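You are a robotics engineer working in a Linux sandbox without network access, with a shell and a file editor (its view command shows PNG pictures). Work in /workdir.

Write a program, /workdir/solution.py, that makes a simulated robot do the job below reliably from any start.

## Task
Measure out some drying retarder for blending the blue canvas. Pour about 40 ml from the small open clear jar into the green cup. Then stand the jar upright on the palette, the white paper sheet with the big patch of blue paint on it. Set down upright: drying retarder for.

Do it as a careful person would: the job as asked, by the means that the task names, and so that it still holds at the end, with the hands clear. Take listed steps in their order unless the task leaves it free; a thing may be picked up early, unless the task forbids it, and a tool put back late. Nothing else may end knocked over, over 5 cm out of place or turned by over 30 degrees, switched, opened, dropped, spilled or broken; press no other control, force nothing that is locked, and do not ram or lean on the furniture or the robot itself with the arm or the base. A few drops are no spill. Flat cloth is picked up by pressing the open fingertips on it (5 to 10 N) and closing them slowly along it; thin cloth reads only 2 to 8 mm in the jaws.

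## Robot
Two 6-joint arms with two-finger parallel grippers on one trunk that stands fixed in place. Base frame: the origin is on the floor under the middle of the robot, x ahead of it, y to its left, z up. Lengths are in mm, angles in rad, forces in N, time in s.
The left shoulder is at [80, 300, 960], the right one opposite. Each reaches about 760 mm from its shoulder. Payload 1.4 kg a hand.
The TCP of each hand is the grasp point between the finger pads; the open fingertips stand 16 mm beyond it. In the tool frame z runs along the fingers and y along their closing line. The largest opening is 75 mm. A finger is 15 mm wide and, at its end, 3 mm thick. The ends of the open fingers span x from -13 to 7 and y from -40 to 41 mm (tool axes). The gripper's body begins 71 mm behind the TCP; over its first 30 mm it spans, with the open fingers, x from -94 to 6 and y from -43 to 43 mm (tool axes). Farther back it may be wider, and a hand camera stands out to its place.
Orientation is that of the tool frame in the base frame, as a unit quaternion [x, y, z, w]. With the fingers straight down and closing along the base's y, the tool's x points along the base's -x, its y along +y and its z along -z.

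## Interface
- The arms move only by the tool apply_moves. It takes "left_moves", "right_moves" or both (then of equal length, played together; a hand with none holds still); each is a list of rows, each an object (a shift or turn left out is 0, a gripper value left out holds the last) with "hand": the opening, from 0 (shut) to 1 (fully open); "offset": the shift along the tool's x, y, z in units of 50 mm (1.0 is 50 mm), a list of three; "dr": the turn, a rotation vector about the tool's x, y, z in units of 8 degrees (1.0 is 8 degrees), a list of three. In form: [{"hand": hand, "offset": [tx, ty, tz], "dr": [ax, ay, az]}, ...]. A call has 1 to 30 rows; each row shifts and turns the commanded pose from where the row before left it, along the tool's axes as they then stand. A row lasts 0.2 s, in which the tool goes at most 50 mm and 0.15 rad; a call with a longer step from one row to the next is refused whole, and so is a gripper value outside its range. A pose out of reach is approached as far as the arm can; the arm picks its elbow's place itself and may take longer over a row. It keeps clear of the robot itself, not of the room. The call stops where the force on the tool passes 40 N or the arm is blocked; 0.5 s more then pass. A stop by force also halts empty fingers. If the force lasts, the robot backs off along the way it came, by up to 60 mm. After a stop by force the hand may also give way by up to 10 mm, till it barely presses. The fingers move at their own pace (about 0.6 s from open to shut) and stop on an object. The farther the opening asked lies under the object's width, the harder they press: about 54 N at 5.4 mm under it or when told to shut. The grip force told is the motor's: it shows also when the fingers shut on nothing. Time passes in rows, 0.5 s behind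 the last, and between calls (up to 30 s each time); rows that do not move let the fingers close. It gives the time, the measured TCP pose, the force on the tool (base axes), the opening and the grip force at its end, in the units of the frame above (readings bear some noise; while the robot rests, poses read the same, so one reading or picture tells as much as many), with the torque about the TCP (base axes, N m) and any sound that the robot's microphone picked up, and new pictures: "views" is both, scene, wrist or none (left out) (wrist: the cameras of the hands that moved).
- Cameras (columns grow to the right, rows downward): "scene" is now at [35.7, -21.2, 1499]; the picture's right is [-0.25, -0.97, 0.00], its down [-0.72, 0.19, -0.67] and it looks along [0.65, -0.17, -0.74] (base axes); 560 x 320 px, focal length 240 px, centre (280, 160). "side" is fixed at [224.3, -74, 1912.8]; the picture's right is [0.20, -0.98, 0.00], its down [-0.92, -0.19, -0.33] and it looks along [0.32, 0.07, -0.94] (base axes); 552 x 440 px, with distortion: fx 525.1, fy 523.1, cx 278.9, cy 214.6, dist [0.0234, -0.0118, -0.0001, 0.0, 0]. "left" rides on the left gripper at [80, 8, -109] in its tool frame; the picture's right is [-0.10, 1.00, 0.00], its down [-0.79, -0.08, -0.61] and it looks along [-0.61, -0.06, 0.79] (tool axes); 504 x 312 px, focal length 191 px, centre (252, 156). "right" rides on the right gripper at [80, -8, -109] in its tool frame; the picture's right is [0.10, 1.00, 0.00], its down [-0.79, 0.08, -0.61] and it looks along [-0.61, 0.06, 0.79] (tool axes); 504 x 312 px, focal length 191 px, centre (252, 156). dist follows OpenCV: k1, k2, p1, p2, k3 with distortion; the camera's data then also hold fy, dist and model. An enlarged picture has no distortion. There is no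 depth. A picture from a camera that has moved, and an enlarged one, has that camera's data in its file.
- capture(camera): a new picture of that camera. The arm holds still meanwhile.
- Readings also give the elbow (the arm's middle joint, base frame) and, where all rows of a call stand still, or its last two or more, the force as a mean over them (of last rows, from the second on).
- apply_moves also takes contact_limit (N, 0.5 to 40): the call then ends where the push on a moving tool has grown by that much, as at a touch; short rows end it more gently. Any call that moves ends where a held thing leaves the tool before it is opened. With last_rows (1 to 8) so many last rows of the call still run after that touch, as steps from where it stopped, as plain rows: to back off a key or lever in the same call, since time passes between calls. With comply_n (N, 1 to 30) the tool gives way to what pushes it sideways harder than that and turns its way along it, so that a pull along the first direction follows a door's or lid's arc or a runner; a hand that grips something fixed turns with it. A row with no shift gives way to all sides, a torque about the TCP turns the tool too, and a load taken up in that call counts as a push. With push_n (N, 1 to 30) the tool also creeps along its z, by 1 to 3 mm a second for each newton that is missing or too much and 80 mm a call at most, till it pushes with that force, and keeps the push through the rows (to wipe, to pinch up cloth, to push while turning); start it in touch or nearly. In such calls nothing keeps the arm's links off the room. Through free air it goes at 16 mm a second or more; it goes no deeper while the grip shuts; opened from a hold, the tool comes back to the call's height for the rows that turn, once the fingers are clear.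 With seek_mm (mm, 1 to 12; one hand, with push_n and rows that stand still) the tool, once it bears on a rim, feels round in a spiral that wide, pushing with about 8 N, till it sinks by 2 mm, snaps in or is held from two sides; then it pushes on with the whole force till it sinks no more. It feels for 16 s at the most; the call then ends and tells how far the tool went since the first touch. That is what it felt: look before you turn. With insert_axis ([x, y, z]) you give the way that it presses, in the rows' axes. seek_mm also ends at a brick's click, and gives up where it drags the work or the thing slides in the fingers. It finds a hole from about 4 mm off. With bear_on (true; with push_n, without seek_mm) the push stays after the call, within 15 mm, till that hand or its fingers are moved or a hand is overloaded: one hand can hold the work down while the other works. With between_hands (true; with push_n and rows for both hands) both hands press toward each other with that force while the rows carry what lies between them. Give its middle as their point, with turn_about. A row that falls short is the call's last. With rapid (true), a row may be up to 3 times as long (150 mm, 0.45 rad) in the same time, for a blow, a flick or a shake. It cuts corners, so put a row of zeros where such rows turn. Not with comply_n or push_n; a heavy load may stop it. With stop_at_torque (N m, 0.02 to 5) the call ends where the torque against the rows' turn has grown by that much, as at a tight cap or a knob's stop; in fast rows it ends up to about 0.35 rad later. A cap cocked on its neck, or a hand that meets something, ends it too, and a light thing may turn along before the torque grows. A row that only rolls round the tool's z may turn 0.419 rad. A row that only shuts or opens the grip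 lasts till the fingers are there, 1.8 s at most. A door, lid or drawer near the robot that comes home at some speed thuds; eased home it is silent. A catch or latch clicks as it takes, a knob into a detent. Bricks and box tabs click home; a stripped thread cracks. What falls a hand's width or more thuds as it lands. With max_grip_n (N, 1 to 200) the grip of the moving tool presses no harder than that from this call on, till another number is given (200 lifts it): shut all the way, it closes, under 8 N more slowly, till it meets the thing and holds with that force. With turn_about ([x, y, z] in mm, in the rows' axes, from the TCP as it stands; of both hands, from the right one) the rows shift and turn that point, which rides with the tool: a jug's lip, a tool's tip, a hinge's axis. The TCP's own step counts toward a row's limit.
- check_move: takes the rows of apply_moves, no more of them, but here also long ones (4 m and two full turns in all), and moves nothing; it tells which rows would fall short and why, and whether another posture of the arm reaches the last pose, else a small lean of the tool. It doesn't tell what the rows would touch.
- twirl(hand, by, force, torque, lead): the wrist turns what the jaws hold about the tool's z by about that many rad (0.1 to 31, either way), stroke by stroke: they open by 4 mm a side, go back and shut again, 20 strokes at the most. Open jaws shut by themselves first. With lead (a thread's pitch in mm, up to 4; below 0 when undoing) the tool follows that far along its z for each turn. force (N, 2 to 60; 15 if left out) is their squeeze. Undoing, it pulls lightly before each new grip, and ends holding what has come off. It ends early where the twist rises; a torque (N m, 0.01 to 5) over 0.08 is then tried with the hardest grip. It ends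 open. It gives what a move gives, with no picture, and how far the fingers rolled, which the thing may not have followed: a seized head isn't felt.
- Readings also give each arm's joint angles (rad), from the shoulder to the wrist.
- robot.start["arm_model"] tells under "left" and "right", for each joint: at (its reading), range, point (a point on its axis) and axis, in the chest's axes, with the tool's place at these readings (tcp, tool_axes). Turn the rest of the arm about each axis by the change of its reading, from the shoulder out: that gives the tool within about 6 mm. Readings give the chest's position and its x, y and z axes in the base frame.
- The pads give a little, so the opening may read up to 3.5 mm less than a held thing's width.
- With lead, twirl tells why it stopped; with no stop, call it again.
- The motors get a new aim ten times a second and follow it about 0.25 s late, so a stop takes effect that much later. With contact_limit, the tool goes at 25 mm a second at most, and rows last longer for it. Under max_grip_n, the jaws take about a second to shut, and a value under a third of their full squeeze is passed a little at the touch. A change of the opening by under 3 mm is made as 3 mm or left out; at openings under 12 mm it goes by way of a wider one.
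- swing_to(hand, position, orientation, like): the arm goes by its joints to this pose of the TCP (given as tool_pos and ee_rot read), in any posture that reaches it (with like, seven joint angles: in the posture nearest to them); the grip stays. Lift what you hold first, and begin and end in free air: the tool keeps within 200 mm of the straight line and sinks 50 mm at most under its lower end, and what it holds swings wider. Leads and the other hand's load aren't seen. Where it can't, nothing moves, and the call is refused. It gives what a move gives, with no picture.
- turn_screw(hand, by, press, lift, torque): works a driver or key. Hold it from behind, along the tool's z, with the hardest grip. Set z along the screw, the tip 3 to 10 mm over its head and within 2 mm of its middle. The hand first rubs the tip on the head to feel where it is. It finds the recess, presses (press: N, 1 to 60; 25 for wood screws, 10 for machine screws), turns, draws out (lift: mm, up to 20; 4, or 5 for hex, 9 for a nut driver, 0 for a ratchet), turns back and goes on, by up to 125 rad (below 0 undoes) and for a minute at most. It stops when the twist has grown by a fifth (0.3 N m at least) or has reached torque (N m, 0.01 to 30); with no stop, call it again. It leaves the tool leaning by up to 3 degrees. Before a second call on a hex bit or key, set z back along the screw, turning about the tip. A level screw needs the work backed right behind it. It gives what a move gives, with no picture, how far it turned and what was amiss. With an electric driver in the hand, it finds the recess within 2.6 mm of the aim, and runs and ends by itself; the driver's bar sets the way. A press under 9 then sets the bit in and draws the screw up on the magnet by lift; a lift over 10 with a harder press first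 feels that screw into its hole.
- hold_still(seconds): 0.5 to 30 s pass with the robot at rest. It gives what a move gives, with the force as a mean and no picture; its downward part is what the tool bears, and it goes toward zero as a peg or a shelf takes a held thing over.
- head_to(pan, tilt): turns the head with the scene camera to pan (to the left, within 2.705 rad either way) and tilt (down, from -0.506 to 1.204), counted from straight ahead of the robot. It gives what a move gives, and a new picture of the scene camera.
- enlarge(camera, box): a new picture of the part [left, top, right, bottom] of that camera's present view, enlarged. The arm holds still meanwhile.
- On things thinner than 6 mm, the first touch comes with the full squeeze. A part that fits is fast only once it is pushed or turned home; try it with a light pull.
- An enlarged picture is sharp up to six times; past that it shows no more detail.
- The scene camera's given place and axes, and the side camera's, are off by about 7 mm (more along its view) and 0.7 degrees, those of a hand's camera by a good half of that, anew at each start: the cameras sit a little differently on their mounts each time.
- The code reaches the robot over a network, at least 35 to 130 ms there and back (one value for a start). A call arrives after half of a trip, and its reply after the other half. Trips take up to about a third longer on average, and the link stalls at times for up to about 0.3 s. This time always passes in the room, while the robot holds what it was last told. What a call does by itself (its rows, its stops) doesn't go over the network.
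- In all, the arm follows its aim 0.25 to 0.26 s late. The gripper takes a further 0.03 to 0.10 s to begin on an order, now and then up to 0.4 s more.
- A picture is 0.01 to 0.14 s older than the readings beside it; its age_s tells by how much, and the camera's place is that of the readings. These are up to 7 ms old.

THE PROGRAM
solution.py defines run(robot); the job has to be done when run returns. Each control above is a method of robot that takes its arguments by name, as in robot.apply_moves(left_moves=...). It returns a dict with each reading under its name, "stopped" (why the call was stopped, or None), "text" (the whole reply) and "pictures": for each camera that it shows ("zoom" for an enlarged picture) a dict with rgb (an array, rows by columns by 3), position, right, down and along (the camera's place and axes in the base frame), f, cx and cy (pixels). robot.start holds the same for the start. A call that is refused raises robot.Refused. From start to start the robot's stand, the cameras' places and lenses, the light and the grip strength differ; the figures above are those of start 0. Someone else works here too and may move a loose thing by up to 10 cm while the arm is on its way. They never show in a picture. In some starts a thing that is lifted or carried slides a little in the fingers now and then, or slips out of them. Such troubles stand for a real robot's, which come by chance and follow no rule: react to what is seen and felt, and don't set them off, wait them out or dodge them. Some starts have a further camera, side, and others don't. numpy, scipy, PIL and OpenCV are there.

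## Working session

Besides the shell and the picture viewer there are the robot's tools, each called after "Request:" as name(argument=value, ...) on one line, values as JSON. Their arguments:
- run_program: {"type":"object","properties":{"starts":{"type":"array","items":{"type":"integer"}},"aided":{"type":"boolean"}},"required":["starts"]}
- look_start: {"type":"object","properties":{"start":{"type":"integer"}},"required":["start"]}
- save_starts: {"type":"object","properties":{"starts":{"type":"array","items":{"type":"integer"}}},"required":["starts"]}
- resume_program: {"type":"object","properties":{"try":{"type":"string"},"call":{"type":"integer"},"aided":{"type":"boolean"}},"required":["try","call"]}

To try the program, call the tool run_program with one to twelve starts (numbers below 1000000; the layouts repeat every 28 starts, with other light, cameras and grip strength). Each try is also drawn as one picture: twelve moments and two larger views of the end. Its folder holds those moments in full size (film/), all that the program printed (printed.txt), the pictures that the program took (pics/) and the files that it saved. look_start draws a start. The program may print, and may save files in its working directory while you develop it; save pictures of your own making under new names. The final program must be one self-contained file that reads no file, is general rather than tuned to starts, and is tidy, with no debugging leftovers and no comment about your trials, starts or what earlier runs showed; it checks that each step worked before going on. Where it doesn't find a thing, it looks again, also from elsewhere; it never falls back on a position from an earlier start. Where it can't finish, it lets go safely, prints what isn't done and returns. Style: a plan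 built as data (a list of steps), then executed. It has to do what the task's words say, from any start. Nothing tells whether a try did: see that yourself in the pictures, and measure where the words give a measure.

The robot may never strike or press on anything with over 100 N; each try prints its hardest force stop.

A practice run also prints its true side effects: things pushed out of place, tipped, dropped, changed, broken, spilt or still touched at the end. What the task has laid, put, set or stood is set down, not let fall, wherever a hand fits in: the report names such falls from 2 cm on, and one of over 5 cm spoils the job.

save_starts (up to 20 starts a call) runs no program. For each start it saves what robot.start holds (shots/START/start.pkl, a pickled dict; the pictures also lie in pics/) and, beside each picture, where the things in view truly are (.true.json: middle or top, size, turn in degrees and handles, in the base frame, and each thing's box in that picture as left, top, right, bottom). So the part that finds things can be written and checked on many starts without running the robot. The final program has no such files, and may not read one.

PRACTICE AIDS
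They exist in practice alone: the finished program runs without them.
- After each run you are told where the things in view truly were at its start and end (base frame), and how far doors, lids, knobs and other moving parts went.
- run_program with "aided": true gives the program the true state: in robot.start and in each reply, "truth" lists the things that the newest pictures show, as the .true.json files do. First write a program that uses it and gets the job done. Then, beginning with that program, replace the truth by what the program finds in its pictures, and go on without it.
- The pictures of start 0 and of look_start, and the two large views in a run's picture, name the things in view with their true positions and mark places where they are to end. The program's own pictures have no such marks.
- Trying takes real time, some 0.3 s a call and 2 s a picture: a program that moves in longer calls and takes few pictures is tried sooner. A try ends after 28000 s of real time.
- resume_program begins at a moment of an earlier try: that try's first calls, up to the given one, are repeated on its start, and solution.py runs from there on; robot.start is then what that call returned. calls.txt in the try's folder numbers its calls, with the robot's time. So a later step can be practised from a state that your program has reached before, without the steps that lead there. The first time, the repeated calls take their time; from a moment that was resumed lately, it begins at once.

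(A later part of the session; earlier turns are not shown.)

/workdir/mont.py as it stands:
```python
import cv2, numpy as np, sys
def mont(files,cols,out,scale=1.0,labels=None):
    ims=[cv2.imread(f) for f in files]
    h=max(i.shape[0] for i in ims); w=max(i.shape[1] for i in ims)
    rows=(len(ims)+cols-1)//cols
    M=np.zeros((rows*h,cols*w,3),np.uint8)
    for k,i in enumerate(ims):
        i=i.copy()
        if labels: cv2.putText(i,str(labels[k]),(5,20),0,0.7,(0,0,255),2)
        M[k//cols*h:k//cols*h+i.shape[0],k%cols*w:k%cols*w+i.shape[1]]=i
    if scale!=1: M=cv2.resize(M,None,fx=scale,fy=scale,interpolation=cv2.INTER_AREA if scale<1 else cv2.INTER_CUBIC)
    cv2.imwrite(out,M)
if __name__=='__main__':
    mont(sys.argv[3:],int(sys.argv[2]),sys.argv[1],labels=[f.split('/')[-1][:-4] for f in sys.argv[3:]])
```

View /workdir/view/c.png

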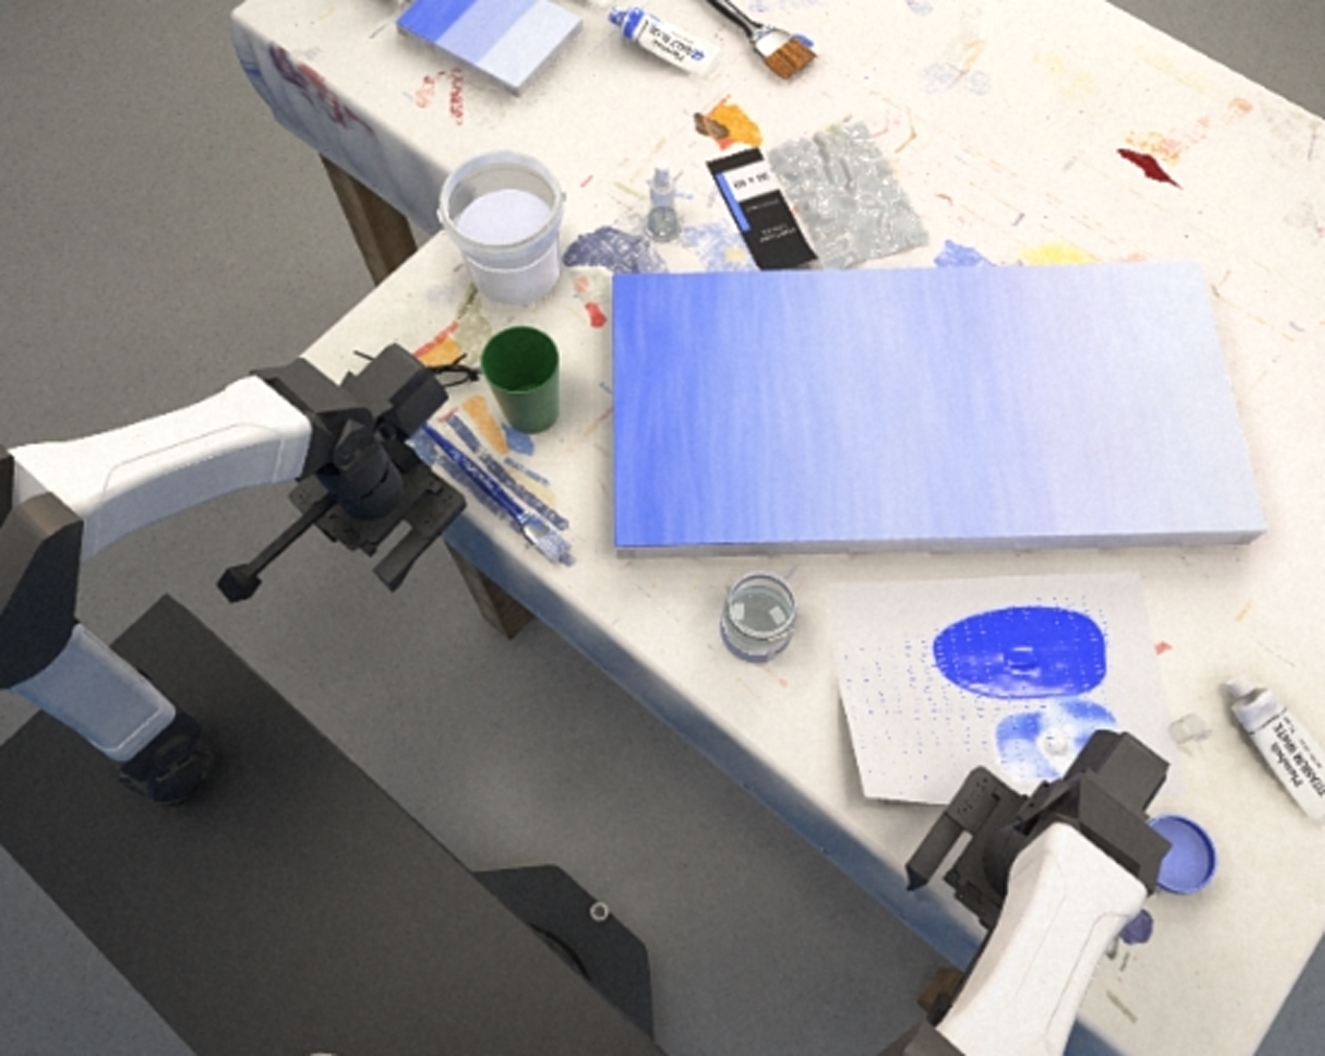

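```bash
cd /workdir; cat > solution.py <<'E'
import numpy as np, pickle
from scipy.spatial.transform import Rotation as Ro

def proj(p, X):
    d=np.asarray(X,float)-p['position']
    z=d@p['along']
    return np.array([p['cx']+p['f']*(d@p['right'])/z, p['cy']+p['f']*(d@p['down'])/z])

def run(robot):
    s=robot.start
    print([k for k in s], dir(robot))
    print(s.get('truth'))
    def show(r,tag):
        print(tag, r['time'], r['stopped'], r['right_tool_pos'], r['right_ee_rot'], r['right_contact_force'], r['right_joint angles'], r['left_tool_pos'], r['left_ee_rot'])
    up=[{'offset':[0,0,-0.6]}]*5
    r=robot.apply_moves(left_moves=up,right_moves=up); show(r,'up'); print(r['text'])
    for k in range(3):
        r=robot.apply_moves(left_moves=[{}],right_moves=[{}]); show(r,'zero')
    r=robot.hold_still(seconds=1); show(r,'hold')
    for k in range(6):
        r=robot.apply_moves(right_moves=[{'offset':[0,0,-0.04]}]); show(r,'2mm up')
    for k in range(6):
        r=robot.apply_moves(right_moves=[{'offset':[0,0,0.04]}]); show(r,'2mm down')
    print(robot.check_move(right_moves=[{'offset':[-10,0,0]}])['text'])
    r=robot.head_to(pan=0,tilt=0.9); print(r['text'])
    p=r['pictures']['scene']
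    T={t['name']:t for t in r['truth']} if isinstance(r['truth'],list) else r['truth']
    print(T)
    for n,h in (('drying retarder jar',20),('mixing cup',25),('palette sheet',60)):
        u=proj(p,T[n]['centre'])
        z=robot.enlarge(camera='scene',box=[int(u[0]-h*1.75),int(u[1]-h),int(u[0]+h*1.75),int(u[1]+h)])
        print(z['text'],{k:(v if k!='rgb' else v.shape) for k,v in z['pictures']['zoom'].items()})
    u=proj(p,T['drying retarder jar']['centre']); h=46
    z=robot.enlarge(camera='scene',box=[int(u[0]-h),int(u[1]-h),int(u[0]+h),int(u[1]+h)])
    print(z['text'],{k:(v if k!='rgb' else v.shape) for k,v in z['pictures']['zoom'].items()})
    print(z.get('truth'))
E
```

```text
(no output)
```

Request:
run_program(starts=[1], aided=true)

```text
start 1: the program ran to its end; ended at 17 s after 23 calls; force stops 0; side effects: none; picture: runs/003_start1/film.png
truly, at the start (base frame, mm): drying retarder jar middle [493.0, -19.0, 901.0], turned 82.0 degrees; mixing cup middle [530.0, 300.0, 910.0], turned 90.0 degrees; palette sheet middle [595.0, -224.0, 862.0], its own corners [[773.0, -262.0, 860.0], [572.0, -43.0, 860.0], [426.0, -187.0, 896.0], [618.0, -404.0, 860.0]], 100% lying open; blue flat brush middle [440.0, 289.0, 866.0], turned -94.0 degrees; blue flat brush bristles middle [433.0, 184.0, 864.0], turned to 0.3 degrees (shut 0.0, open 55.0); reading glasses middle [473.0, 409.0, 876.0], turned 139.0 degrees; drying retarder jar lid middle [565.0, -419.0, 867.0], turned 90.0 degrees; glasses right arm middle [477.0, 421.0, 865.0], turned to 0.0 degrees (shut 0.0, open 87.0); glasses left arm middle [491.0, 421.0, 865.0], turned to -0.0 degrees (shut 0.0, open 77.0); clear dust cap middle [662.0, -370.0, 876.0], turned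 90.0 degrees; titanium white tube cap middle [725.0, -386.0, 880.0], turned 78.0 degrees; titanium white paint tube middle [707.0, -448.0, 871.0], turned 78.0 degrees; rinse water tub middle [645.0, 431.0, 919.0], turned 147.0 degrees
truly, at the end (base frame, mm): drying retarder jar middle [493.0, -19.0, 901.0], turned 82.0 degrees; mixing cup middle [530.0, 300.0, 910.0], turned 90.0 degrees; palette sheet middle [595.0, -224.0, 862.0], its own corners [[773.0, -262.0, 860.0], [572.0, -43.0, 860.0], [426.0, -187.0, 896.0], [618.0, -404.0, 860.0]], 100% lying open; blue flat brush middle [440.0, 289.0, 866.0], turned -94.0 degrees; blue flat brush bristles middle [433.0, 184.0, 864.0], turned to 0.3 degrees (shut 0.0, open 55.0); drying retarder jar lid middle [565.0, -419.0, 867.0], turned 90.0 degrees; reading glasses middle [473.0, 409.0, 876.0], turned 139.0 degrees; glasses right arm middle [477.0, 421.0, 865.0], turned to 0.0 degrees (shut 0.0, open 87.0); glasses left arm middle [491.0, 421.0, 865.0], turned to -0.0 degrees (shut 0.0, open 77.0); clear dust cap middle [662.0, -370.0, 876.0], turned 90.0 degrees; titanium white tube cap middle [725.0, -386.0, 880.0], turned 78.0 degrees; titanium white paint tube middle [707.0, -448.0, 871.0], turned 78.0 degrees; rinse water tub middle [645.0, 431.0, 919.0], turned 147.0 degrees
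truly, parts that move: blue flat brush bristles turns from 0 (shut) to 55 (open) degrees: 0.3 at the start, 0.3 to 0.3 on the way, 0.3 at the end; glasses right arm turns from 0 (shut) to 87 (open) degrees: 0 at the start, 0 to 0 on the way, 0 at the end; glasses left arm turns from 0 (shut) to 77 (open) degrees: -0 at the start, -0 to -0 on the way, -0 at the end
 and cy of its own {'position': array([3.4600e+01, 1.0000e-01, 1.4937e+03]), 'right': array([ 9.e-04, -1.e+00,  0.e+00]), 'down': array([-7.833e-01, -7.000e-04, -6.217e-01]), 'along': array([ 6.217e-01,  6.000e-04, -7.833e-01]), 'f': 856.5, 'cx': 259.1, 'cy': 149.6, 'age_s': 0.016, 'rgb': (320, 560, 3)}
[{'name': 'drying retarder jar', 'centre': [493.0, -19.0, 901.0], 'size': [67.0, 67.0, 82.0], 'yaw': 82.0, 'tilt': 0, 'foot_top_z': [860.0, 942.0]}, {'name': 'mixing cup', 'centre': [530.0, 300.0, 910.0], 'size': [74.0, 72.0, 100.0], 'yaw': 90.0, 'tilt': 0, 'foot_top_z': [860.0, 960.0]}, {'name': 'palette sheet', 'centre': [595.0, -224.0, 862.0], 'corners': [[426.0, -187.0, 896.0], [618.0, -404.0, 860.0], [773.0, -262.0, 860.0], [572.0, -43.0, 860.0]], 'top_z': 896.0, 'own_corners': [[773.0, -262.0, 860.0], [572.0, -43.0, 860.0], [426.0, -187.0, 896.0], [618.0, -404.0, 860.0]], 'lies_open': 1.0}, {'name': 'blue flat brush', 'centre': [440.0, 289.0, 866.0], 'size': [188.0, 26.0, 12.0], 'yaw': -94.0, 'tilt': 1, 'foot_top_z': [858.0, 874.0]}, {'name': 'blue flat brush bristles', 'centre': [433.0, 184.0, 864.0], 'moves': 'turns', 'axis': [1.0, -0.07, 0.0], 'pivot': [433.0, 194.0, 864.0], 'now': 0.3, 'shut_open': [0.0, 55.0]}, {'name': 'drying retarder jar lid', 'centre': [565.0, -419.0, 867.0], 'size': [64.0, 64.0, 14.0], 'yaw': 90.0, 'tilt': 180, 'foot_top_z': [860.0, 874.0]}, {'name': 'reading glasses', 'centre':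 [473.0, 409.0, 876.0], 'size': [130.0, 12.0, 32.0], 'yaw': 139.0, 'tilt': 0, 'foot_top_z': [860.0, 892.0]}, {'name': 'glasses right arm', 'centre': [477.0, 421.0, 865.0], 'moves': 'turns', 'axis': [0.0, 0.0, 1.0], 'pivot': [431.0, 456.0, 863.0], 'now': 0.0, 'shut_open': [0.0, 87.0]}, {'name': 'glasses left arm', 'centre': [491.0, 421.0, 865.0], 'moves': 'turns', 'axis': [0.0, 0.0, -1.0], 'pivot': [525.0, 375.0, 863.0], 'now': -0.0, 'shut_open': [0.0, 77.0]}, {'name': 'clear dust cap', 'centre': [662.0, -370.0, 876.0], 'size': [23.0, 22.0, 32.0], 'yaw': 90.0, 'tilt': 0, 'foot_top_z': [860.0, 892.0]}, {'name': 'titanium white tube cap', 'centre': [725.0, -386.0, 880.0], 'size': [18.0, 18.0, 14.0], 'yaw': 78.0, 'tilt': 82, 'foot_top_z': [870.0, 891.0]}, {'name': 'titanium white paint tube', 'centre': [707.0, -448.0, 871.0], 'size': [35.0, 51.0, 133.0], 'yaw': 78.0, 'tilt': 82, 'foot_top_z': [843.0, 898.0]}, {'name': 'rinse water tub', 'centre': [645.0, 431.0, 919.0], 'size': [123.0, 123.0, 119.0], 'yaw': 147.0, 'tilt': 0, 'foot_top_z': [860.0, 979.0]}]
```

```bash
cd /workdir; ls -R runs/003_start1; cut -c1-700 runs/003_start1/printed.txt; cat runs/003_start1/calls.txt | cut -c1-200
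```

```text
runs/003_start1:
calls.txt
film
film.png
pics
printed.txt
solution.py

runs/003_start1/film:
00_0s.png
01_0s.png
02_6s.png
03_6s.png
04_6s.png
05_11s.png
06_11s.png
07_17s.png
08_17s.png
09_17s.png
10_17s.png
11_17s.png

runs/003_start1/pics:
000_left.json
000_left.png
000_right.json
000_right.png
000_scene.json
000_scene.png
000_side.json
000_side.png
021_scene.json
021_scene.png
022_zoom.json
022_zoom.png
023_zoom.json
023_zoom.png
024_zoom.json
024_zoom.png
025_zoom.json
025_zoom.png
['stopped', 'text', 'time', 'left_tool_pos', 'left_ee_rot', 'left_contact_force', 'left_ft_torque', 'left_opening', 'left_gripper_force', 'left_joint angles', 'left_elbow', 'right_tool_pos', 'right_ee_rot', 'right_contact_force', 'right_ft_torque', 'right_opening', 'right_gripper_force', 'right_joint angles', 'right_elbow', 'chest position', 'chest axes', 'head pan, tilt', 'truth', 'pictures', 'arm_model'] ['Refused', '__class__', '__delattr__', '__dict__', '__dir__', '__doc__', '__eq__', '__firstlineno__', '__format__', '__ge__', '__getattr__', '__getattribute__', '__getstate__', '__gt__', '__hash__', '__init__', '__init_subclass__', '__le__', '__lt__', '__module__', '__ne__', '__new__', '_
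[{'name': 'drying retarder jar', 'centre': [493.0, -19.0, 901.0], 'size': [67.0, 67.0, 82.0], 'yaw': 82.0, 'tilt': 0, 'foot_top_z': [860.0, 942.0]}, {'name': 'mixing cup', 'centre': [530.0, 300.0, 910.0], 'size': [74.0, 72.0, 100.0], 'yaw': 90.0, 'tilt': 0, 'foot_top_z': [860.0, 960.0]}, {'name': 'palette sheet', 'centre': [595.0, -224.0, 862.0], 'corners': [[426.0, -187.0, 896.0], [618.0, -404.0, 860.0], [773.0, -262.0, 860.0], [572.0, -43.0, 860.0]], 'top_z': 896.0, 'own_corners': [[773.0, -262.0, 860.0], [572.0, -43.0, 860.0], [426.0, -187.0, 896.0], [618.0, -404.0, 860.0]], 'lies_open': 1.0}, {'name': 'blue flat brush', 'centre': [440.0, 289.0, 866.0], 'size': [188.0, 26.0, 12.0], 'yaw':
up 1.7 None [397.3, -300.3, 1010.3] [-0.002, 1.0, 0.003, 0.005] [0.6, 0.0, -0.8] [-0.003, 0.438, 0.0, 1.166, 1.527, 1.564, -0.007] [303.8, 302.0, 1033.1] [0.001, 1.0, 0.002, 0.001]
time: 1.7
left_tool_pos: [303.8, 302.0, 1033.1]
left_ee_rot: [0.001, 1.0, 0.002, 0.001]
left_contact_force: [-3.0, 0.5, -2.7]
left_ft_torque: [0.01, -0.03, -0.04]
left_opening: 74.9
left_gripper_force: 0.1
left_joint angles: [-0.003, 0.075, 0.0, 1.534, 1.529, 1.576, -0.005]
left_elbow: [100.1, 300.0, 1222.9]
left hand out of reach, approached as far as the arm can: row 5 (row 5: joint 4 at its end (1 is at the shoulder); short by 4.0 mm and 0.0 rad)
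right_tool_pos: [397.3, -300.3, 1010.3]
right_ee_rot: [-0.002, 1.0, 0.003, 0.005]
right_contact_force: [0.6, 0.0, -0.8]
right_ft_torque: [-0.01, 0.0, 0.01]
right_opening: 74.9
right_gripper_force: 0.1
right_joint angles: [-0.003, 0.438, 0.0, 1.166, 1.527, 1.564, -0.007]
right_elbow: [192.0, -300.9, 1199.0]
right hand out of reach, approached as far as the arm can: row 5 (row 5: joint 4 at its end (1 is at the shoulder); short by 24.0 mm and 0.0 rad)
left joints allow a turn about the tool's z of: [2.094, -2.094]
right joints allow a turn about the tool's z of: [2.094, -2.094]
chest position: [-0.0, -0.1, 959.9]
chest axes: [[1.0, 0.0, 0.0], [0.0, 1.0, 0.0], [0.0, 0.0, 1.0]]
head pan, tilt: [-0.066, 0.817]
zero 2.5 None [397.3, -300.6, 1010.3] [-0.001, 1.0, 0.003, 0.005] [-1.7, 0.2, -1.2] [-0.005, 0.438, 0.0, 1.166, 1.527, 1.564, -0.007] [303.9, 302.0, 1033.2] [0.001, 1.0, 0.002, 0.001]
zero 3.3 None [397.3, -300.6, 1010.3] [-0.001, 1.0, 0.003, 0.005] [-1.6, 0.1, -1.3] [-0.005, 0.438, 0.0, 1.166, 1.527, 1.564, -0.007] [303.9, 302.0, 1033.2] [0.001, 1.0, 0.002, 0.001]
zero 4.1 None [397.3, -300.6, 1010.3] [-0.001, 1.0, 0.003, 0.005] [-1.9, 0.2, -0.9] [-0.005, 0.438, 0.0, 1.166, 1.527, 1.564, -0.007] [303.9, 302.0, 1033.2] [0.001, 1.0, 0.002, 0.002]
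hold 5.7 None [397.3, -300.6, 1010.3] [-0.001, 1.0, 0.003, 0.005] [-1.6, -1.0, -0.2] [-0.005, 0.438, 0.0, 1.164, 1.527, 1.564, -0.007] [304.0, 302.0, 1033.2] [0.001, 1.0, 0.002, 0.002]
2mm up 6.5 None [397.1, -300.6, 1010.5] [-0.001, 1.0, 0.003, 0.005] [-0.6, -0.1, -2.0] [-0.005, 0.438, 0.0, 1.164, 1.529, 1.564, -0.007] [304.0, 302.0, 1033.2] [0.001, 1.0, 0.002, 0.002]
2mm up 7.3 None [397.3, -300.4, 1010.7] [-0.001, 1.0, 0.003, 0.005] [4.7, -0.1, 2.3] [-0.003, 0.438, 0.0, 1.164, 1.529, 1.564, -0.007] [304.0, 301.9, 1033.2] [0.001, 1.0, 0.002, 0.002]
2mm up 8.2 None [397.2, -300.5, 1010.7] [-0.001, 1.0, 0.003, 0.005] [2.8, 0.3, 0.4] [-0.003, 0.438, 0.0, 1.164, 1.529, 1.564, -0.007] [304.0, 301.9, 1033.3] [0.001, 1.0, 0.002, 0.002]
2mm up 8.9 None [397.0, -300.4, 1010.8] [-0.001, 1.0, 0.003, 0.005] [2.9, 0.1, 0.8] [-0.003, 0.438, 0.0, 1.164, 1.531, 1.564, -0.007] [304.1, 301.9, 1033.3] [0.001, 1.0, 0.002, 0.002]
2mm up 9.9 None [396.4, -300.5, 1010.9] [-0.001, 1.0, 0.003, 0.004] [7.1, -1.1, 2.2] [-0.003, 0.436, 0.0, 1.164, 1.532, 1.564, -0.007] [304.1, 301.9, 1033.3] [0.001, 1.0, 0.002, 0.002]
2mm up 10.7 None [396.3, -300.5, 1010.8] [-0.001, 1.0, 0.003, 0.004] [2.9, -0.3, 0.2] [-0.003, 0.438, 0.0, 1.164, 1.532, 1.564, -0.007] [304.1, 301.9, 1033.3] [0.001, 1.0, 0.002, 0.002]
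2mm down 11.5 None [396.5, -300.5, 1010.8] [-0.001, 1.0, 0.003, 0.004] [3.9, -0.6, 0.8] [-0.003, 0.438, 0.0, 1.164, 1.532, 1.564, -0.007] [304.1, 301.9, 1033.3] [0.001, 1.0, 0.002, 0.002]
2mm down 12.3 None [396.6, -300.6, 1009.1] [-0.001, 1.0, 0.003, 0.004] [5.7, -0.1, 2.2] [-0.003, 0.438, 0.0, 1.171, 1.525, 1.564, -0.007] [304.1, 301.9, 1033.3] [0.001, 1.0, 0.002, 0.002]
2mm down 13.1 None [396.0, -300.3, 1005.9] [-0.002, 1.0, 0.003, 0.006] [6.9, -0.1, 2.8] [-0.003, 0.426, 0.0, 1.199, 1.504, 1.564, -0.007] [304.2, 301.8, 1033.3] [0.001, 1.0, 0.002, 0.002]
2mm down 13.9 None [396.5, -300.5, 1005.6] [-0.001, 1.0, 0.003, 0.007] [8.2, 0.4, 4.0] [-0.003, 0.426, 0.0, 1.201, 1.501, 1.564, -0.007] [304.2, 301.8, 1033.4] [0.001, 1.0, 0.002, 0.002]
2mm down 14.7 None [396.1, -300.4, 1002.7] [-0.002, 1.0, 0.004, 0.006] [5.7, -0.7, 3.3] [-0.003, 0.424, 0.0, 1.215, 1.491, 1.564, -0.007] [304.2, 301.8, 1033.4] [0.001, 1.0, 0.002, 0.002]
2mm down 15.5 None [396.5, -300.8, 1001.3] [-0.002, 1.0, 0.004, 0.006] [5.0, 0.0, 1.7] [-0.003, 0.424, 0.0, 1.222, 1.484, 1.564, -0.007] [304.2, 301.8, 1033.4] [0.001, 1.0, 0.002, 0.002]
right hand would fall short: row 1 (row 1: joint 4 at its end (1 is at the shoulder); short by 471.0 mm and 0.0 rad; no clear posture reaches the last pose from here)
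time: 16.7
left_tool_pos: [304.3, 301.8, 1033.4]
left_ee_rot: [0.001, 1.0, 0.002, 0.002]
left_contact_force: [-3.0, -0.8, -0.9]
left_ft_torque: [-0.03, -0.02, -0.03]
left_opening: 74.9
left_gripper_force: 0.0
left_joint angles: [-0.003, 0.077, 0.0, 1.532, 1.529, 1.576, -0.005]
left_elbow: [100.1, 300.0, 1222.9]
right_tool_pos: [396.5, -300.7, 1001.3]
right_ee_rot: [-0.002, 1.0, 0.004, 0.006]
right_contact_force: [3.6, -0.1, 0.7]
right_ft_torque: [0.03, 0.06, 0.0]
right_opening: 74.9
right_gripper_force: 0.1
right_joint angles: [-0.003, 0.424, 0.0, 1.222, 1.484, 1.564, -0.007]
right_elbow: [189.0, -300.1, 1201.2]
chest position: [-0.0, -0.1, 959.9]
chest axes: [[1.0, 0.0, 0.0], [0.0, 1.0, 0.0], [0.0, 0.0, 1.0]]
head pan, tilt: [0.002, 0.901]
{'drying retarder jar': {'name': 'drying retarder jar', 'centre': [493.0, -19.0, 901.0], 'size': [67.0, 67.0, 82.0], 'yaw': 82.0, 'tilt': 0, 'foot_top_z': [860.0, 942.0]}, 'mixing cup': {'name': 'mixing cup', 'centre': [530.0, 300.0, 910.0], 'size': [74.0, 72.0, 100.0], 'yaw': 90.0, 'tilt': 0, 'foot_top_z': [860.0, 960.0]}, 'palette sheet': {'name': 'palette sheet', 'centre': [595.0, -224.0, 862.0], 'corners': [[426.0, -187.0, 896.0], [618.0, -404.0, 860.0], [773.0, -262.0, 860.0], [572.0, -43.0, 860.0]], 'top_z': 896.0, 'own_corners': [[773.0, -262.0, 860.0], [572.0, -43.0, 860.0], [426.0, -187.0, 896.0], [618.0, -404.0, 860.0]], 'lies_open': 1.0}, 'blue flat brush': {'name': 'blue flat bru
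8.00 times; it has an f, cx and cy of its own {'position': array([3.4600e+01, 1.0000e-01, 1.4937e+03]), 'right': array([ 9.e-04, -1.e+00,  0.e+00]), 'down': array([-7.833e-01, -7.000e-04, -6.217e-01]), 'along': array([ 6.217e-01,  6.000e-04, -7.833e-01]), 'f': 1970.0, 'cx': 232.0, 'cy': 136.0, 'age_s': 0.024, 'rgb': (320, 560, 3)}
6.36 times; it has an f, cx and cy of its own {'position': array([3.4600e+01, 1.0000e-01, 1.4937e+03]), 'right': array([ 9.e-04, -1.e+00,  0.e+00]), 'down': array([-7.833e-01, -7.000e-04, -6.217e-01]), 'along': array([ 6.217e-01,  6.000e-04, -7.833e-01]), 'f': 1567.0, 'cx': 897.3, 'cy': 217.3, 'age_s': 0.025, 'rgb': (320, 560, 3)}
2.67 times; it has an f, cx and cy of its own {'position': array([3.4600e+01, 1.0000e-01, 1.4937e+03]), 'right': array([ 9.e-04, -1.e+00,  0.e+00]), 'down': array([-7.833e-01, -7.000e-04, -6.217e-01]), 'along': array([ 6.217e-01,  6.000e-04, -7.833e-01]), 'f': 656.7, 'cx': 106.7, 'cy': 197.3, 'age_s': 0.015, 'rgb': (320, 560, 3)}
3.48 times; it has an f, cx and cy of its own {'position': array([3.4600e+01, 1.0000e-01, 1.4937e+03]), 'right': array([ 9.e-04, -1.e+00,  0.e+00]), 'down': array([-7.833e-01, -7.000e-04, -6.217e-01]), 'along': array([ 6.217e-01,  6.000e-04, -7.833e-01]), 'f': 856.5, 'cx': 259.1, 'cy': 149.6, 'age_s': 0.016, 'rgb': (320, 560, 3)}
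[{'name': 'drying retarder jar', 'centre': [493.0, -19.0, 901.0], 'size': [67.0, 67.0, 82.0], 'yaw': 82.0, 'tilt': 0, 'foot_top_z': [860.0, 942.0]}, {'name': 'mixing cup', 'centre': [530.0, 300.0, 910.0], 'size': [74.0, 72.0, 100.0], 'yaw': 90.0, 'tilt': 0, 'foot_top_z': [860.0, 960.0]}, {'name': 'palette sheet', 'centre': [595.0, -224.0, 862.0], 'corners': [[426.0, -187.0, 896.0], [618.0, -404.0, 860.0], [773.0, -262.0, 860.0], [572.0, -43.0, 860.0]], 'top_z': 896.0, 'own_corners': [[773.0, -262.0, 860.0], [572.0, -43.0, 860.0], [426.0, -187.0, 896.0], [618.0, -404.0, 860.0]], 'lies_open': 1.0}, {'name': 'blue flat brush', 'centre': [440.0, 289.0, 866.0], 'size': [188.0, 26.0, 12.0], 'yaw':
1 1.7 s apply_moves
2 2.5 s apply_moves
3 3.3 s apply_moves
4 4.1 s apply_moves
5 5.7 s hold_still
6 6.5 s apply_moves
7 7.3 s apply_moves
8 8.2 s apply_moves
9 8.9 s apply_moves
10 9.9 s apply_moves
11 10.7 s apply_moves
12 11.5 s apply_moves
13 12.3 s apply_moves
14 13.1 s apply_moves
15 13.9 s apply_moves
16 14.7 s apply_moves
17 15.5 s apply_moves
18 15.6 s check_move
19 16.7 s head_to
20 16.8 s enlarge
21 16.9 s enlarge
22 17.0 s enlarge
23 17.1 s enlarge
```

```bash
cd /workdir; python3 mont.py view/a.png 2 runs/003_start1/pics/02[1-4]*.png
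```

```text
(no output)
```

View /workdir/view/a.png

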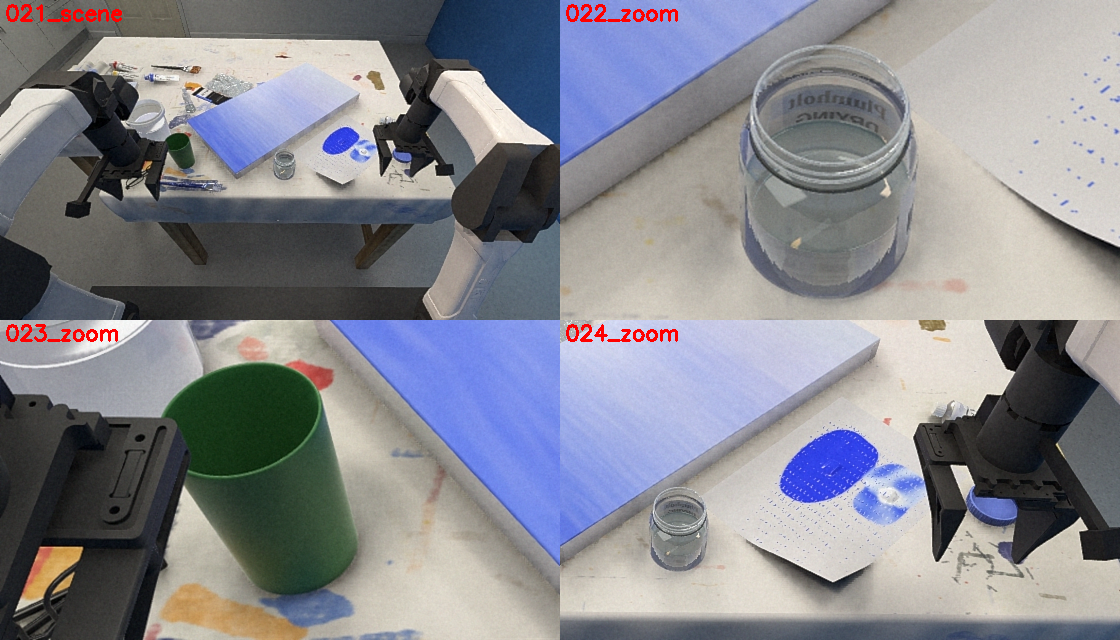

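```bash
cd /workdir; cat > tools.py <<'E'
import numpy as np, cv2, json, pickle
from scipy.spatial.transform import Rotation as Ro
def loadpic(path):
    p=json.load(open(path[:-4]+'.json'))
    for k in ('position','right','down','along'): p[k]=np.array(p[k])
    p['rgb']=cv2.imread(path)[:,:,::-1].copy()
    return p
def proj(p,X):
    d=np.asarray(X,float)-p['position']; z=d@p['along']
    x=d@p['right']/z; y=d@p['down']/z
    if 'dist' in p:
        k=p['dist']; r2=x*x+y*y; s=1+k[0]*r2+k[1]*r2*r2; x=x*s;y=y*s
    return np.stack([p['cx']+p['f']*x,p['cy']+p.get('fy',p['f'])*y],-1)
def topdown(p,x0,x1,y0,y1,z,s=1):
    xs=np.arange(x1,x0,-1/s); ys=np.arange(y1,y0,-1/s)
    X,Y=np.meshgrid(xs,ys,indexing='ij')
    uv=proj(p,np.stack([X,Y,np.full_like(X,z)],-1)).astype(np.float32)
    return cv2.remap(p['rgb'],uv[...,0]-.5,uv[...,1]-.5,cv2.INTER_CUBIC)
E
python3 -c "
from tools import *
p=loadpic('runs/003_start1/pics/024_zoom.png')
im=topdown(p,380,800,-450,50,861,2)[:,:,::-1].copy()
f=lambda x,y:(int((50-y)*2),int((800-x)*2))
for c in [[773.0, -262.0], [572.0, -43.0], [426.0, -187.0], [618.0, -404.0],[595,-224]]: cv2.circle(im,f(*c),4,(0,0,255),-1)
cv2.circle(im,f(595,-224),67,(0,0,255),1)
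cv2.circle(im,f(493,-19),67,(0,0,255),1)
cv2.imwrite('view/a.png',im)
"
```

```text
(no output)
```

View /workdir/view/a.png

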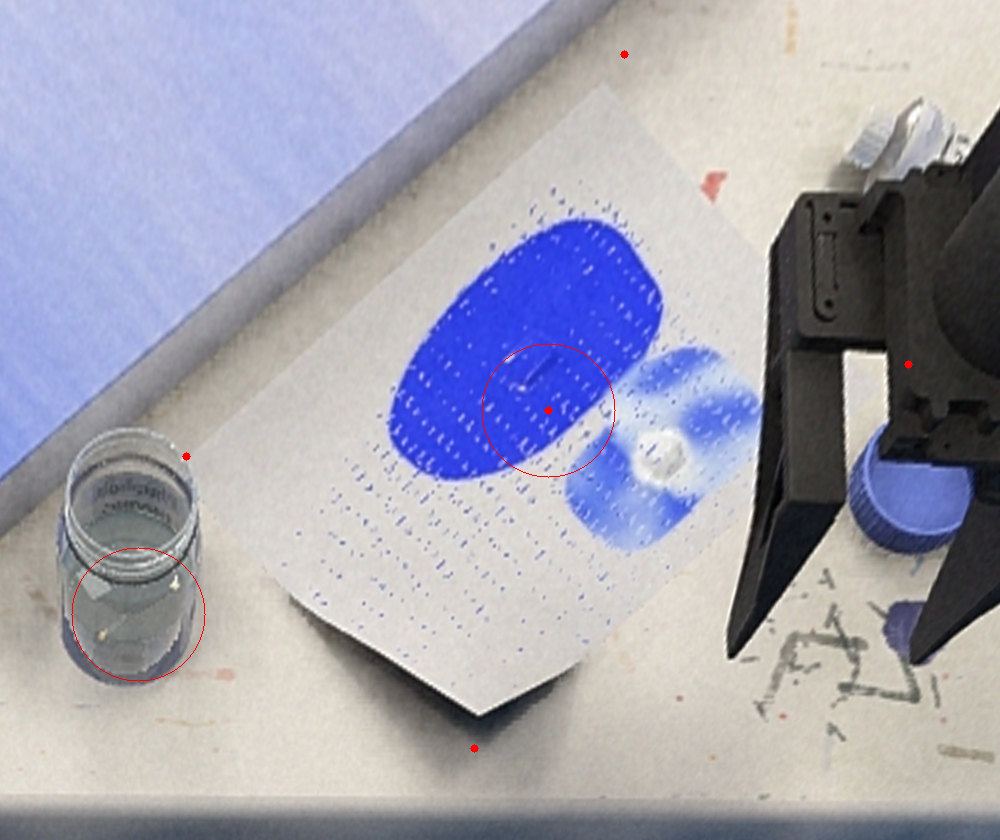

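```bash
cd /workdir; cat > kin.py <<'E'
import numpy as np, pickle
from scipy.spatial.transform import Rotation as Ro
def rot(axis,a): return Ro.from_rotvec(np.asarray(axis,float)*a).as_matrix()
class Arm:
    def __init__(s,m,chest):
        k=[i for i,a in enumerate(m['axis']) if np.linalg.norm(a)>.5]
        s.k=k
        s.at=np.array(m['at'])[k]; s.rng=np.array(m['range'])[k]
        s.pt=np.array(m['point'])[k]+chest; s.ax=np.array(m['axis'])[k]; s.ax/=np.linalg.norm(s.ax,axis=1)[:,None]
        s.tcp=np.array(m['tcp'])+chest; s.R0=Ro.from_matrix(np.array(m['tool_axes']).T).as_matrix()
    def fk(s,q,full=False):
        R=np.eye(3);t=np.zeros(3);P=[];A=[]
        for p,a,d in zip(s.pt,s.ax,q-s.at):
            P.append(R@p+t);A.append(R@a)
            r=rot(a,d); t=t+R@(p-r@p); R=R@r
        if full: return R@s.tcp+t,R@s.R0,np.array(P),np.array(A)
        return R@s.tcp+t,R@s.R0
    def ik(s,pos,R,q=None):
        q=s.at.copy() if q is None else q.copy()
        for i in range(60):
            p,r,P,A=s.fk(q,True)
            e=np.r_[pos-p,200*Ro.from_matrix(R@r.T).as_rotvec()]
            if np.linalg.norm(e)<.2: break
            J=np.r_[np.cross(A,p-P).T,200*A.T]
            dq=np.linalg.solve(J.T@J+100*np.eye(6),J.T@e)
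            q=np.clip(q+dq/max(1,abs(dq).max()/.4),s.rng[:,0],s.rng[:,1])
        return q,np.linalg.norm(e)
def hand(head,alpha):
    return rot([0,0,1],head)@rot([0,1,0],-alpha)@np.diag([-1.,1,-1])
if __name__=='__main__':
    np.set_printoptions(precision=2,suppress=True,linewidth=160)
    d=pickle.load(open('shots/1/start.pkl','rb'))
    A={h:Arm(d['arm_model'][h],np.array(d['chest position'])) for h in('left','right')}
    D=np.radians
    for off in ([50,-100],[0,0],[0,-50],[-50,0]):
        print('layout',off)
        for name,xy in (('jar',[493,-19]),('pal',[535,-150]),('palc',[595,-224])):
          p=np.r_[np.add(xy,off),903]
          for h in A:
            hd=np.arctan2(*(p[:2]-A[h].pt[0][:2])[::-1])
            print('  ',name,h,[(a,round(float(A[h].ik(p,hand(hd,D(a)))[1]))) for a in (20,30,40,50,55,60)], A[h].ik(p,hand(hd,D(55)))[0])
        cup=np.r_[np.add([530,300],off),1000]
        for h in A:
          for phi in (70,-70):
            best=None
            for hd in range(-90,91,10):
                R0=hand(D(hd),D(55)); pd=np.array([np.cos(D(hd+phi)),np.sin(D(hd+phi)),0]); ax=np.cross([0,0,1],pd)
                es=[];qs=[]
                for th in (0,40,60,80):
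                    T=rot(ax,D(th)); p=cup-12*pd-T@(28*pd+[0,0,40])
                    q,e=A[h].ik(p,T@R0,qs[-1] if qs else None); es.append(e);qs.append(q)
                m=min((np.array(qs)-A[h].rng[:,0]).min(),(A[h].rng[:,1]-np.array(qs)).min())
                sc=max(es)-m*10
                if best is None or sc<best[0]: best=(sc,hd,np.array(es),m,qs[0],qs[-1])
            print('   pour',h,phi,best[1:])
E
python3 kin.py
```

```text
layout [50, -100]
   jar left [(20, 75), (30, 41), (40, 4), (50, 0), (55, 0), (60, 0)] [0.71 0.87 1.16 0.16 1.57 0.  ]
   jar right [(20, 0), (30, 0), (40, 0), (50, 0), (55, 0), (60, 0)] [ 0.36  0.41  1.92 -0.15  1.57  0.  ]
   pal left [(20, 170), (30, 136), (40, 103), (50, 72), (55, 58), (60, 44)] [0.81 1.48 0.03 0.61 1.57 0.  ]
   pal right [(20, 0), (30, 0), (40, 0), (50, 0), (55, 0), (60, 0)] [ 0.1   0.45  1.86 -0.13  1.57  0.  ]
   palc left [(20, 247), (30, 214), (40, 183), (50, 154), (55, 140), (60, 128)] [0.82 1.52 0.03 0.51 1.57 0.  ]
   palc right [(20, 34), (30, 0), (40, 0), (50, 0), (55, 0), (60, 0)] [-0.04  0.65  1.54 -0.01  1.57  0.  ]
   pour left 70 (10, array([0.  , 0.02, 0.19, 0.  ]), np.float64(0.7562512862808672), array([0.37, 0.44, 1.62, 0.2 , 2.01, 0.34]), array([ 0.04,  0.42,  1.74, -0.09,  0.91,  1.3 ]))
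   pour left -70 (-30, array([0.01, 0.02, 0.19, 0.  ]), np.float64(0.7794523972016854), array([ 0.01,  0.42,  1.64,  0.19,  1.16, -0.31]), array([ 0.35,  0.43,  1.72, -0.06,  2.27, -1.28]))
   pour right 70 (60, array([43.06, 51.31, 49.23, 42.57]), np.float64(0.4), array([ 0.65,  1.17,  0.43,  0.57,  1.26, -0.22]), array([ 0.88,  1.2 ,  0.43,  0.4 ,  2.26, -1.31]))
   pour right -70 (30, array([37.72, 48.78, 48.32, 43.14]), np.float64(0.5062931123192759), array([0.87, 1.12, 0.54, 0.5 , 1.85, 0.19]), array([0.65, 1.15, 0.54, 0.34, 0.86, 1.3 ]))
layout [0, 0]
   jar left [(20, 0), (30, 0), (40, 0), (50, 0), (55, 0), (60, 0)] [ 0.63  0.48  1.81 -0.11  1.57  0.  ]
   jar right [(20, 0), (30, 0), (40, 0), (50, 0), (55, 0), (60, 0)] [ 0.58  0.41  1.92 -0.15  1.57  0.  ]
   pal left [(20, 87), (30, 52), (40, 19), (50, 0), (55, 0), (60, 0)] [0.76 0.94 1.02 0.22 1.57 0.  ]
   pal right [(20, 0), (30, 0), (40, 0), (50, 0), (55, 0), (60, 0)] [ 0.31  0.35  2.01 -0.18  1.57  0.  ]
   palc left [(20, 160), (30, 126), (40, 94), (50, 63), (55, 48), (60, 34)] [0.77 1.47 0.03 0.63 1.57 0.  ]
   palc right [(20, 0), (30, 0), (40, 0), (50, 0), (55, 0), (60, 0)] [ 0.14  0.49  1.8  -0.11  1.57  0.  ]
   pour left 70 (20, array([0.  , 0.03, 0.2 , 0.  ]), np.float64(0.7834947563627057), array([0.21, 0.22, 1.91, 0.13, 2.02, 0.34]), array([-0.18,  0.21,  2.01, -0.14,  0.87,  1.28]))
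   pour left -70 (-20, array([0.  , 0.03, 0.2 , 0.  ]), np.float64(0.78326791490521), array([-0.21,  0.22,  1.91,  0.13,  1.12, -0.34]), array([ 0.18,  0.21,  2.01, -0.14,  2.27, -1.28]))
   pour right 70 (70, array([78.36, 83.68, 80.51, 73.57]), np.float64(0.4), array([ 0.8 ,  1.19,  0.43,  0.52,  1.24, -0.23]), array([ 1.01,  1.23,  0.43,  0.34,  2.2 , -1.35]))
   pour right -70 (30, array([83.76, 83.75, 77.92, 68.82]), np.float64(0.0), array([1.03, 1.39, 0.03, 0.73, 1.96, 0.28]), array([0.82, 1.42, 0.03, 0.52, 1.01, 1.39]))
layout [0, -50]
   jar left [(20, 21), (30, 0), (40, 0), (50, 0), (55, 0), (60, 0)] [ 0.71  0.59  1.64 -0.05  1.57  0.  ]
   jar right [(20, 0), (30, 0), (40, 0), (50, 0), (55, 0), (60, 0)] [ 0.49  0.33  2.04 -0.18  1.57  0.  ]
   pal left [(20, 114), (30, 80), (40, 46), (50, 14), (55, 0), (60, 0)] [0.81 1.2  0.52 0.46 1.57 0.  ]
   pal right [(20, 0), (30, 0), (40, 0), (50, 0), (55, 0), (60, 0)] [ 0.21  0.31  2.06 -0.19  1.57  0.  ]
   palc left [(20, 189), (30, 155), (40, 123), (50, 93), (55, 78), (60, 65)] [0.82 1.49 0.03 0.59 1.57 0.  ]
   palc right [(20, 0), (30, 0), (40, 0), (50, 0), (55, 0), (60, 0)] [ 0.05  0.48  1.82 -0.12  1.57  0.  ]
   pour left 70 (10, array([0.  , 0.03, 0.2 , 0.  ]), np.float64(0.7619710074513395), array([0.3 , 0.2 , 1.94, 0.1 , 1.95, 0.29]), array([-0.09,  0.25,  1.96, -0.08,  0.8 ,  1.22]))
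   pour left -70 (-30, array([0.01, 0.03, 0.19, 0.  ]), np.float64(0.73042621209813), array([-0.12,  0.26,  1.86,  0.18,  1.06, -0.4 ]), array([ 0.27,  0.2 ,  2.03, -0.18,  2.2 , -1.33]))
   pour right 70 (70, array([50.8 , 52.7 , 47.47, 38.33]), np.float64(0.4), array([ 0.74,  1.17,  0.43,  0.58,  1.19, -0.28]), array([ 0.97,  1.2 ,  0.43,  0.38,  2.18, -1.35]))
   pour right -70 (30, array([49.27, 52.63, 48.14, 39.58]), np.float64(0.0), array([0.99, 1.37, 0.03, 0.78, 1.94, 0.26]), array([0.76, 1.4 , 0.03, 0.59, 0.94, 1.34]))
layout [-50, 0]
   jar left [(20, 0), (30, 0), (40, 0), (50, 0), (55, 0), (60, 0)] [ 0.69  0.35  2.   -0.17  1.57  0.  ]
   jar right [(20, 0), (30, 0), (40, 0), (50, 0), (55, 0), (60, 0)] [ 0.63  0.28  2.11 -0.2   1.57  0.  ]
   pal left [(20, 60), (30, 25), (40, 0), (50, 0), (55, 0), (60, 0)] [0.81 0.78 1.32 0.08 1.57 0.  ]
   pal right [(20, 0), (30, 0), (40, 0), (50, 0), (55, 0), (60, 0)] [ 0.34  0.19  2.22 -0.23  1.57  0.  ]
   palc left [(20, 133), (30, 99), (40, 66), (50, 34), (55, 20), (60, 1)] [0.82 1.42 0.1  0.64 1.57 0.  ]
   palc right [(20, 0), (30, 0), (40, 0), (50, 0), (55, 0), (60, 0)] [ 0.16  0.33  2.04 -0.19  1.57  0.  ]
   pour left 70 (20, array([0.  , 0.04, 0.2 , 0.  ]), np.float64(0.8017828494647679), array([0.24, 0.04, 2.11, 0.12, 2.04, 0.37]), array([-0.21,  0.04,  2.21, -0.15,  0.84,  1.26]))
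   pour left -70 (-20, array([0.  , 0.04, 0.2 , 0.  ]), np.float64(0.8014750898278256), array([-0.24,  0.04,  2.11,  0.12,  1.1 , -0.37]), array([ 0.21,  0.04,  2.21, -0.15,  2.3 , -1.26]))
   pour right 70 (70, array([45.9 , 55.  , 53.89, 48.6 ]), np.float64(0.5375778420538744), array([ 0.85,  1.11,  0.57,  0.45,  1.28, -0.2 ]), array([ 1.07,  1.15,  0.57,  0.28,  2.25, -1.33]))
   pour right -70 (40, array([50.53, 60.3 , 59.07, 53.23]), np.float64(0.011462381126964183), array([1.07, 1.36, 0.05, 0.75, 1.87, 0.21]), array([0.85, 1.4 , 0.05, 0.59, 0.87, 1.31]))
```

```bash
cd /workdir; cat > lib.py <<'E'
import numpy as np, pickle, math
from scipy.spatial.transform import Rotation as Ro
np.set_printoptions(precision=2,suppress=True,linewidth=160)
D=np.radians
def rot(axis,a): return Ro.from_rotvec(np.asarray(axis,float)*a).as_matrix()
def hand(head,alpha):
    return rot([0,0,1],head)@rot([0,1,0],-alpha)@np.diag([-1.,1,-1])
def proj(p,X):
    d=np.asarray(X,float)-p['position']; z=d@p['along']
    return np.stack([p['cx']+p['f']*(d@p['right'])/z,p['cy']+p['f']*(d@p['down'])/z],-1)
def lookat(h,cam,target):
    pass
class Bot:
    def __init__(s,robot):
        s.robot=robot; s.r=robot.start; s.log=[]; s.T={}; s.note(s.r,'start')
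    def note(s,r,tag):
        s.r=r
        for t in r.get('truth') or []: s.T[t['name']]=t
        s.log.append((tag,{k:v for k,v in r.items() if k!='pictures'}))
        return r
    def call(s,name,tag='',**k):
        r=s.note(getattr(s.robot,name)(**k),tag or name)
        if r['stopped']: print('STOP',r['stopped'])
        for l in r['text'].split('\n'):
            if not l.startswith(('left_','right_','chest','head pan','time','left joints','right joints')) and name!='enlarge': print('   |',l)
        return r
    def pose(s,h): return np.array(s.r[h+'_tool_pos']),Ro.from_quat(s.r[h+'_ee_rot']).as_matrix()
    def rows(s,h,poses):
        p,R=s.pose(h); out=[]
        for q,Q in poses:
            out.append({'offset':(R.T@(q-p)/50).tolist(),'dr':(Ro.from_matrix(R.T@Q).as_rotvec()/D(8)).tolist()}); p,R=q,Q
        return out
    def line(s,h,pos,R,v=30,w=.1):
        p0,R0=s.pose(h); pos=np.asarray(pos,float); rv=Ro.from_matrix(R@R0.T).as_rotvec()
        n=max(1,math.ceil(1.5*max(np.linalg.norm(pos-p0)/v,np.linalg.norm(rv)/w)))
        u=np.arange(1,n+1)/n; u=u*u*(3-2*u)
        return [(p0+t*(pos-p0),rot(rv,t)@R0) for t in u]
    def play(s,h,poses,tag='',**k):
        rows=s.rows(h,poses)
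        for i in range(0,len(rows),30):
            r=s.call('apply_moves',tag,**{h+'_moves':rows[i:i+30]},**k)
            if r['stopped']: break
        p,R=s.pose(h)
        print(tag,'t',r['time'],'pos',p,'err',p-poses[-1][0],np.degrees(Ro.from_matrix(R@poses[-1][1].T).as_rotvec()),'F',r[h+'_contact_force'],'open',r[h+'_opening'])
        return r
    def move(s,h,pos,R,tag='',v=30,w=.1,**k): return s.play(h,s.line(h,pos,R,v,w),tag,**k)
    def grip(s,h,o,**k):
        r=s.call('apply_moves',**{h+'_moves':[{'hand':o}]},**k); print('grip',r[h+'_opening'],r[h+'_gripper_force']); return r
    def cap(s,c): return s.call('capture',camera=c)['pictures'][c]
    def zoom(s,c,box): return s.call('enlarge',camera=c,box=[int(b) for b in box])['pictures']['zoom']
    def save(s): pickle.dump(s.log,open('log.pkl','wb'))
    def aim(s,h,cam,target):
        d=np.asarray(target,float)-cam
        R=hand(math.atan2(d[1],d[0]),math.atan2(math.hypot(d[0],d[1]),-d[2])-D(37.7))
        return cam-R@[80,8 if h=='left' else -8,-109],R
E
cat > exp.py <<'E'
def run(robot):
    b=Bot(robot)
    J=np.array(b.T['drying retarder jar']['centre']); C=np.array(b.T['mixing cup']['centre'])
    for h in ('left','right'):
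        p,R=b.pose(h); b.move(h,p+[0,0,100],R,'up')
    hd=math.atan2(J[1]-300,J[0]-60); f=np.array([math.cos(hd),math.sin(hd),0])
    R=hand(hd,D(55)); G=np.r_[J[:2],905]
    b.move('right',*b.aim('right',np.r_[J[:2]+[-110,-230],1000],G+[-40,40,30]),'obs')
    b.move('left',[400,280,1050],hand(0,D(55)),'ready')
    b.move('left',G-70*f+[0,0,120],R,'above')
    b.cap('left')
    b.move('left',G-70*f+[0,0,15],R,'pre'); b.move('left',G-70*f+[0,0,15],R,'pre')
    p=b.cap('left'); u=proj(p,J); print(u); b.zoom('left',[u[0]-113,u[1]-70,u[0]+113,u[1]+70])
    b.cap('right'); b.zoom('right',[131,81,373,231])
    b.save()
E
cat lib.py exp.py > solution.py
```

```text
(no output)
```

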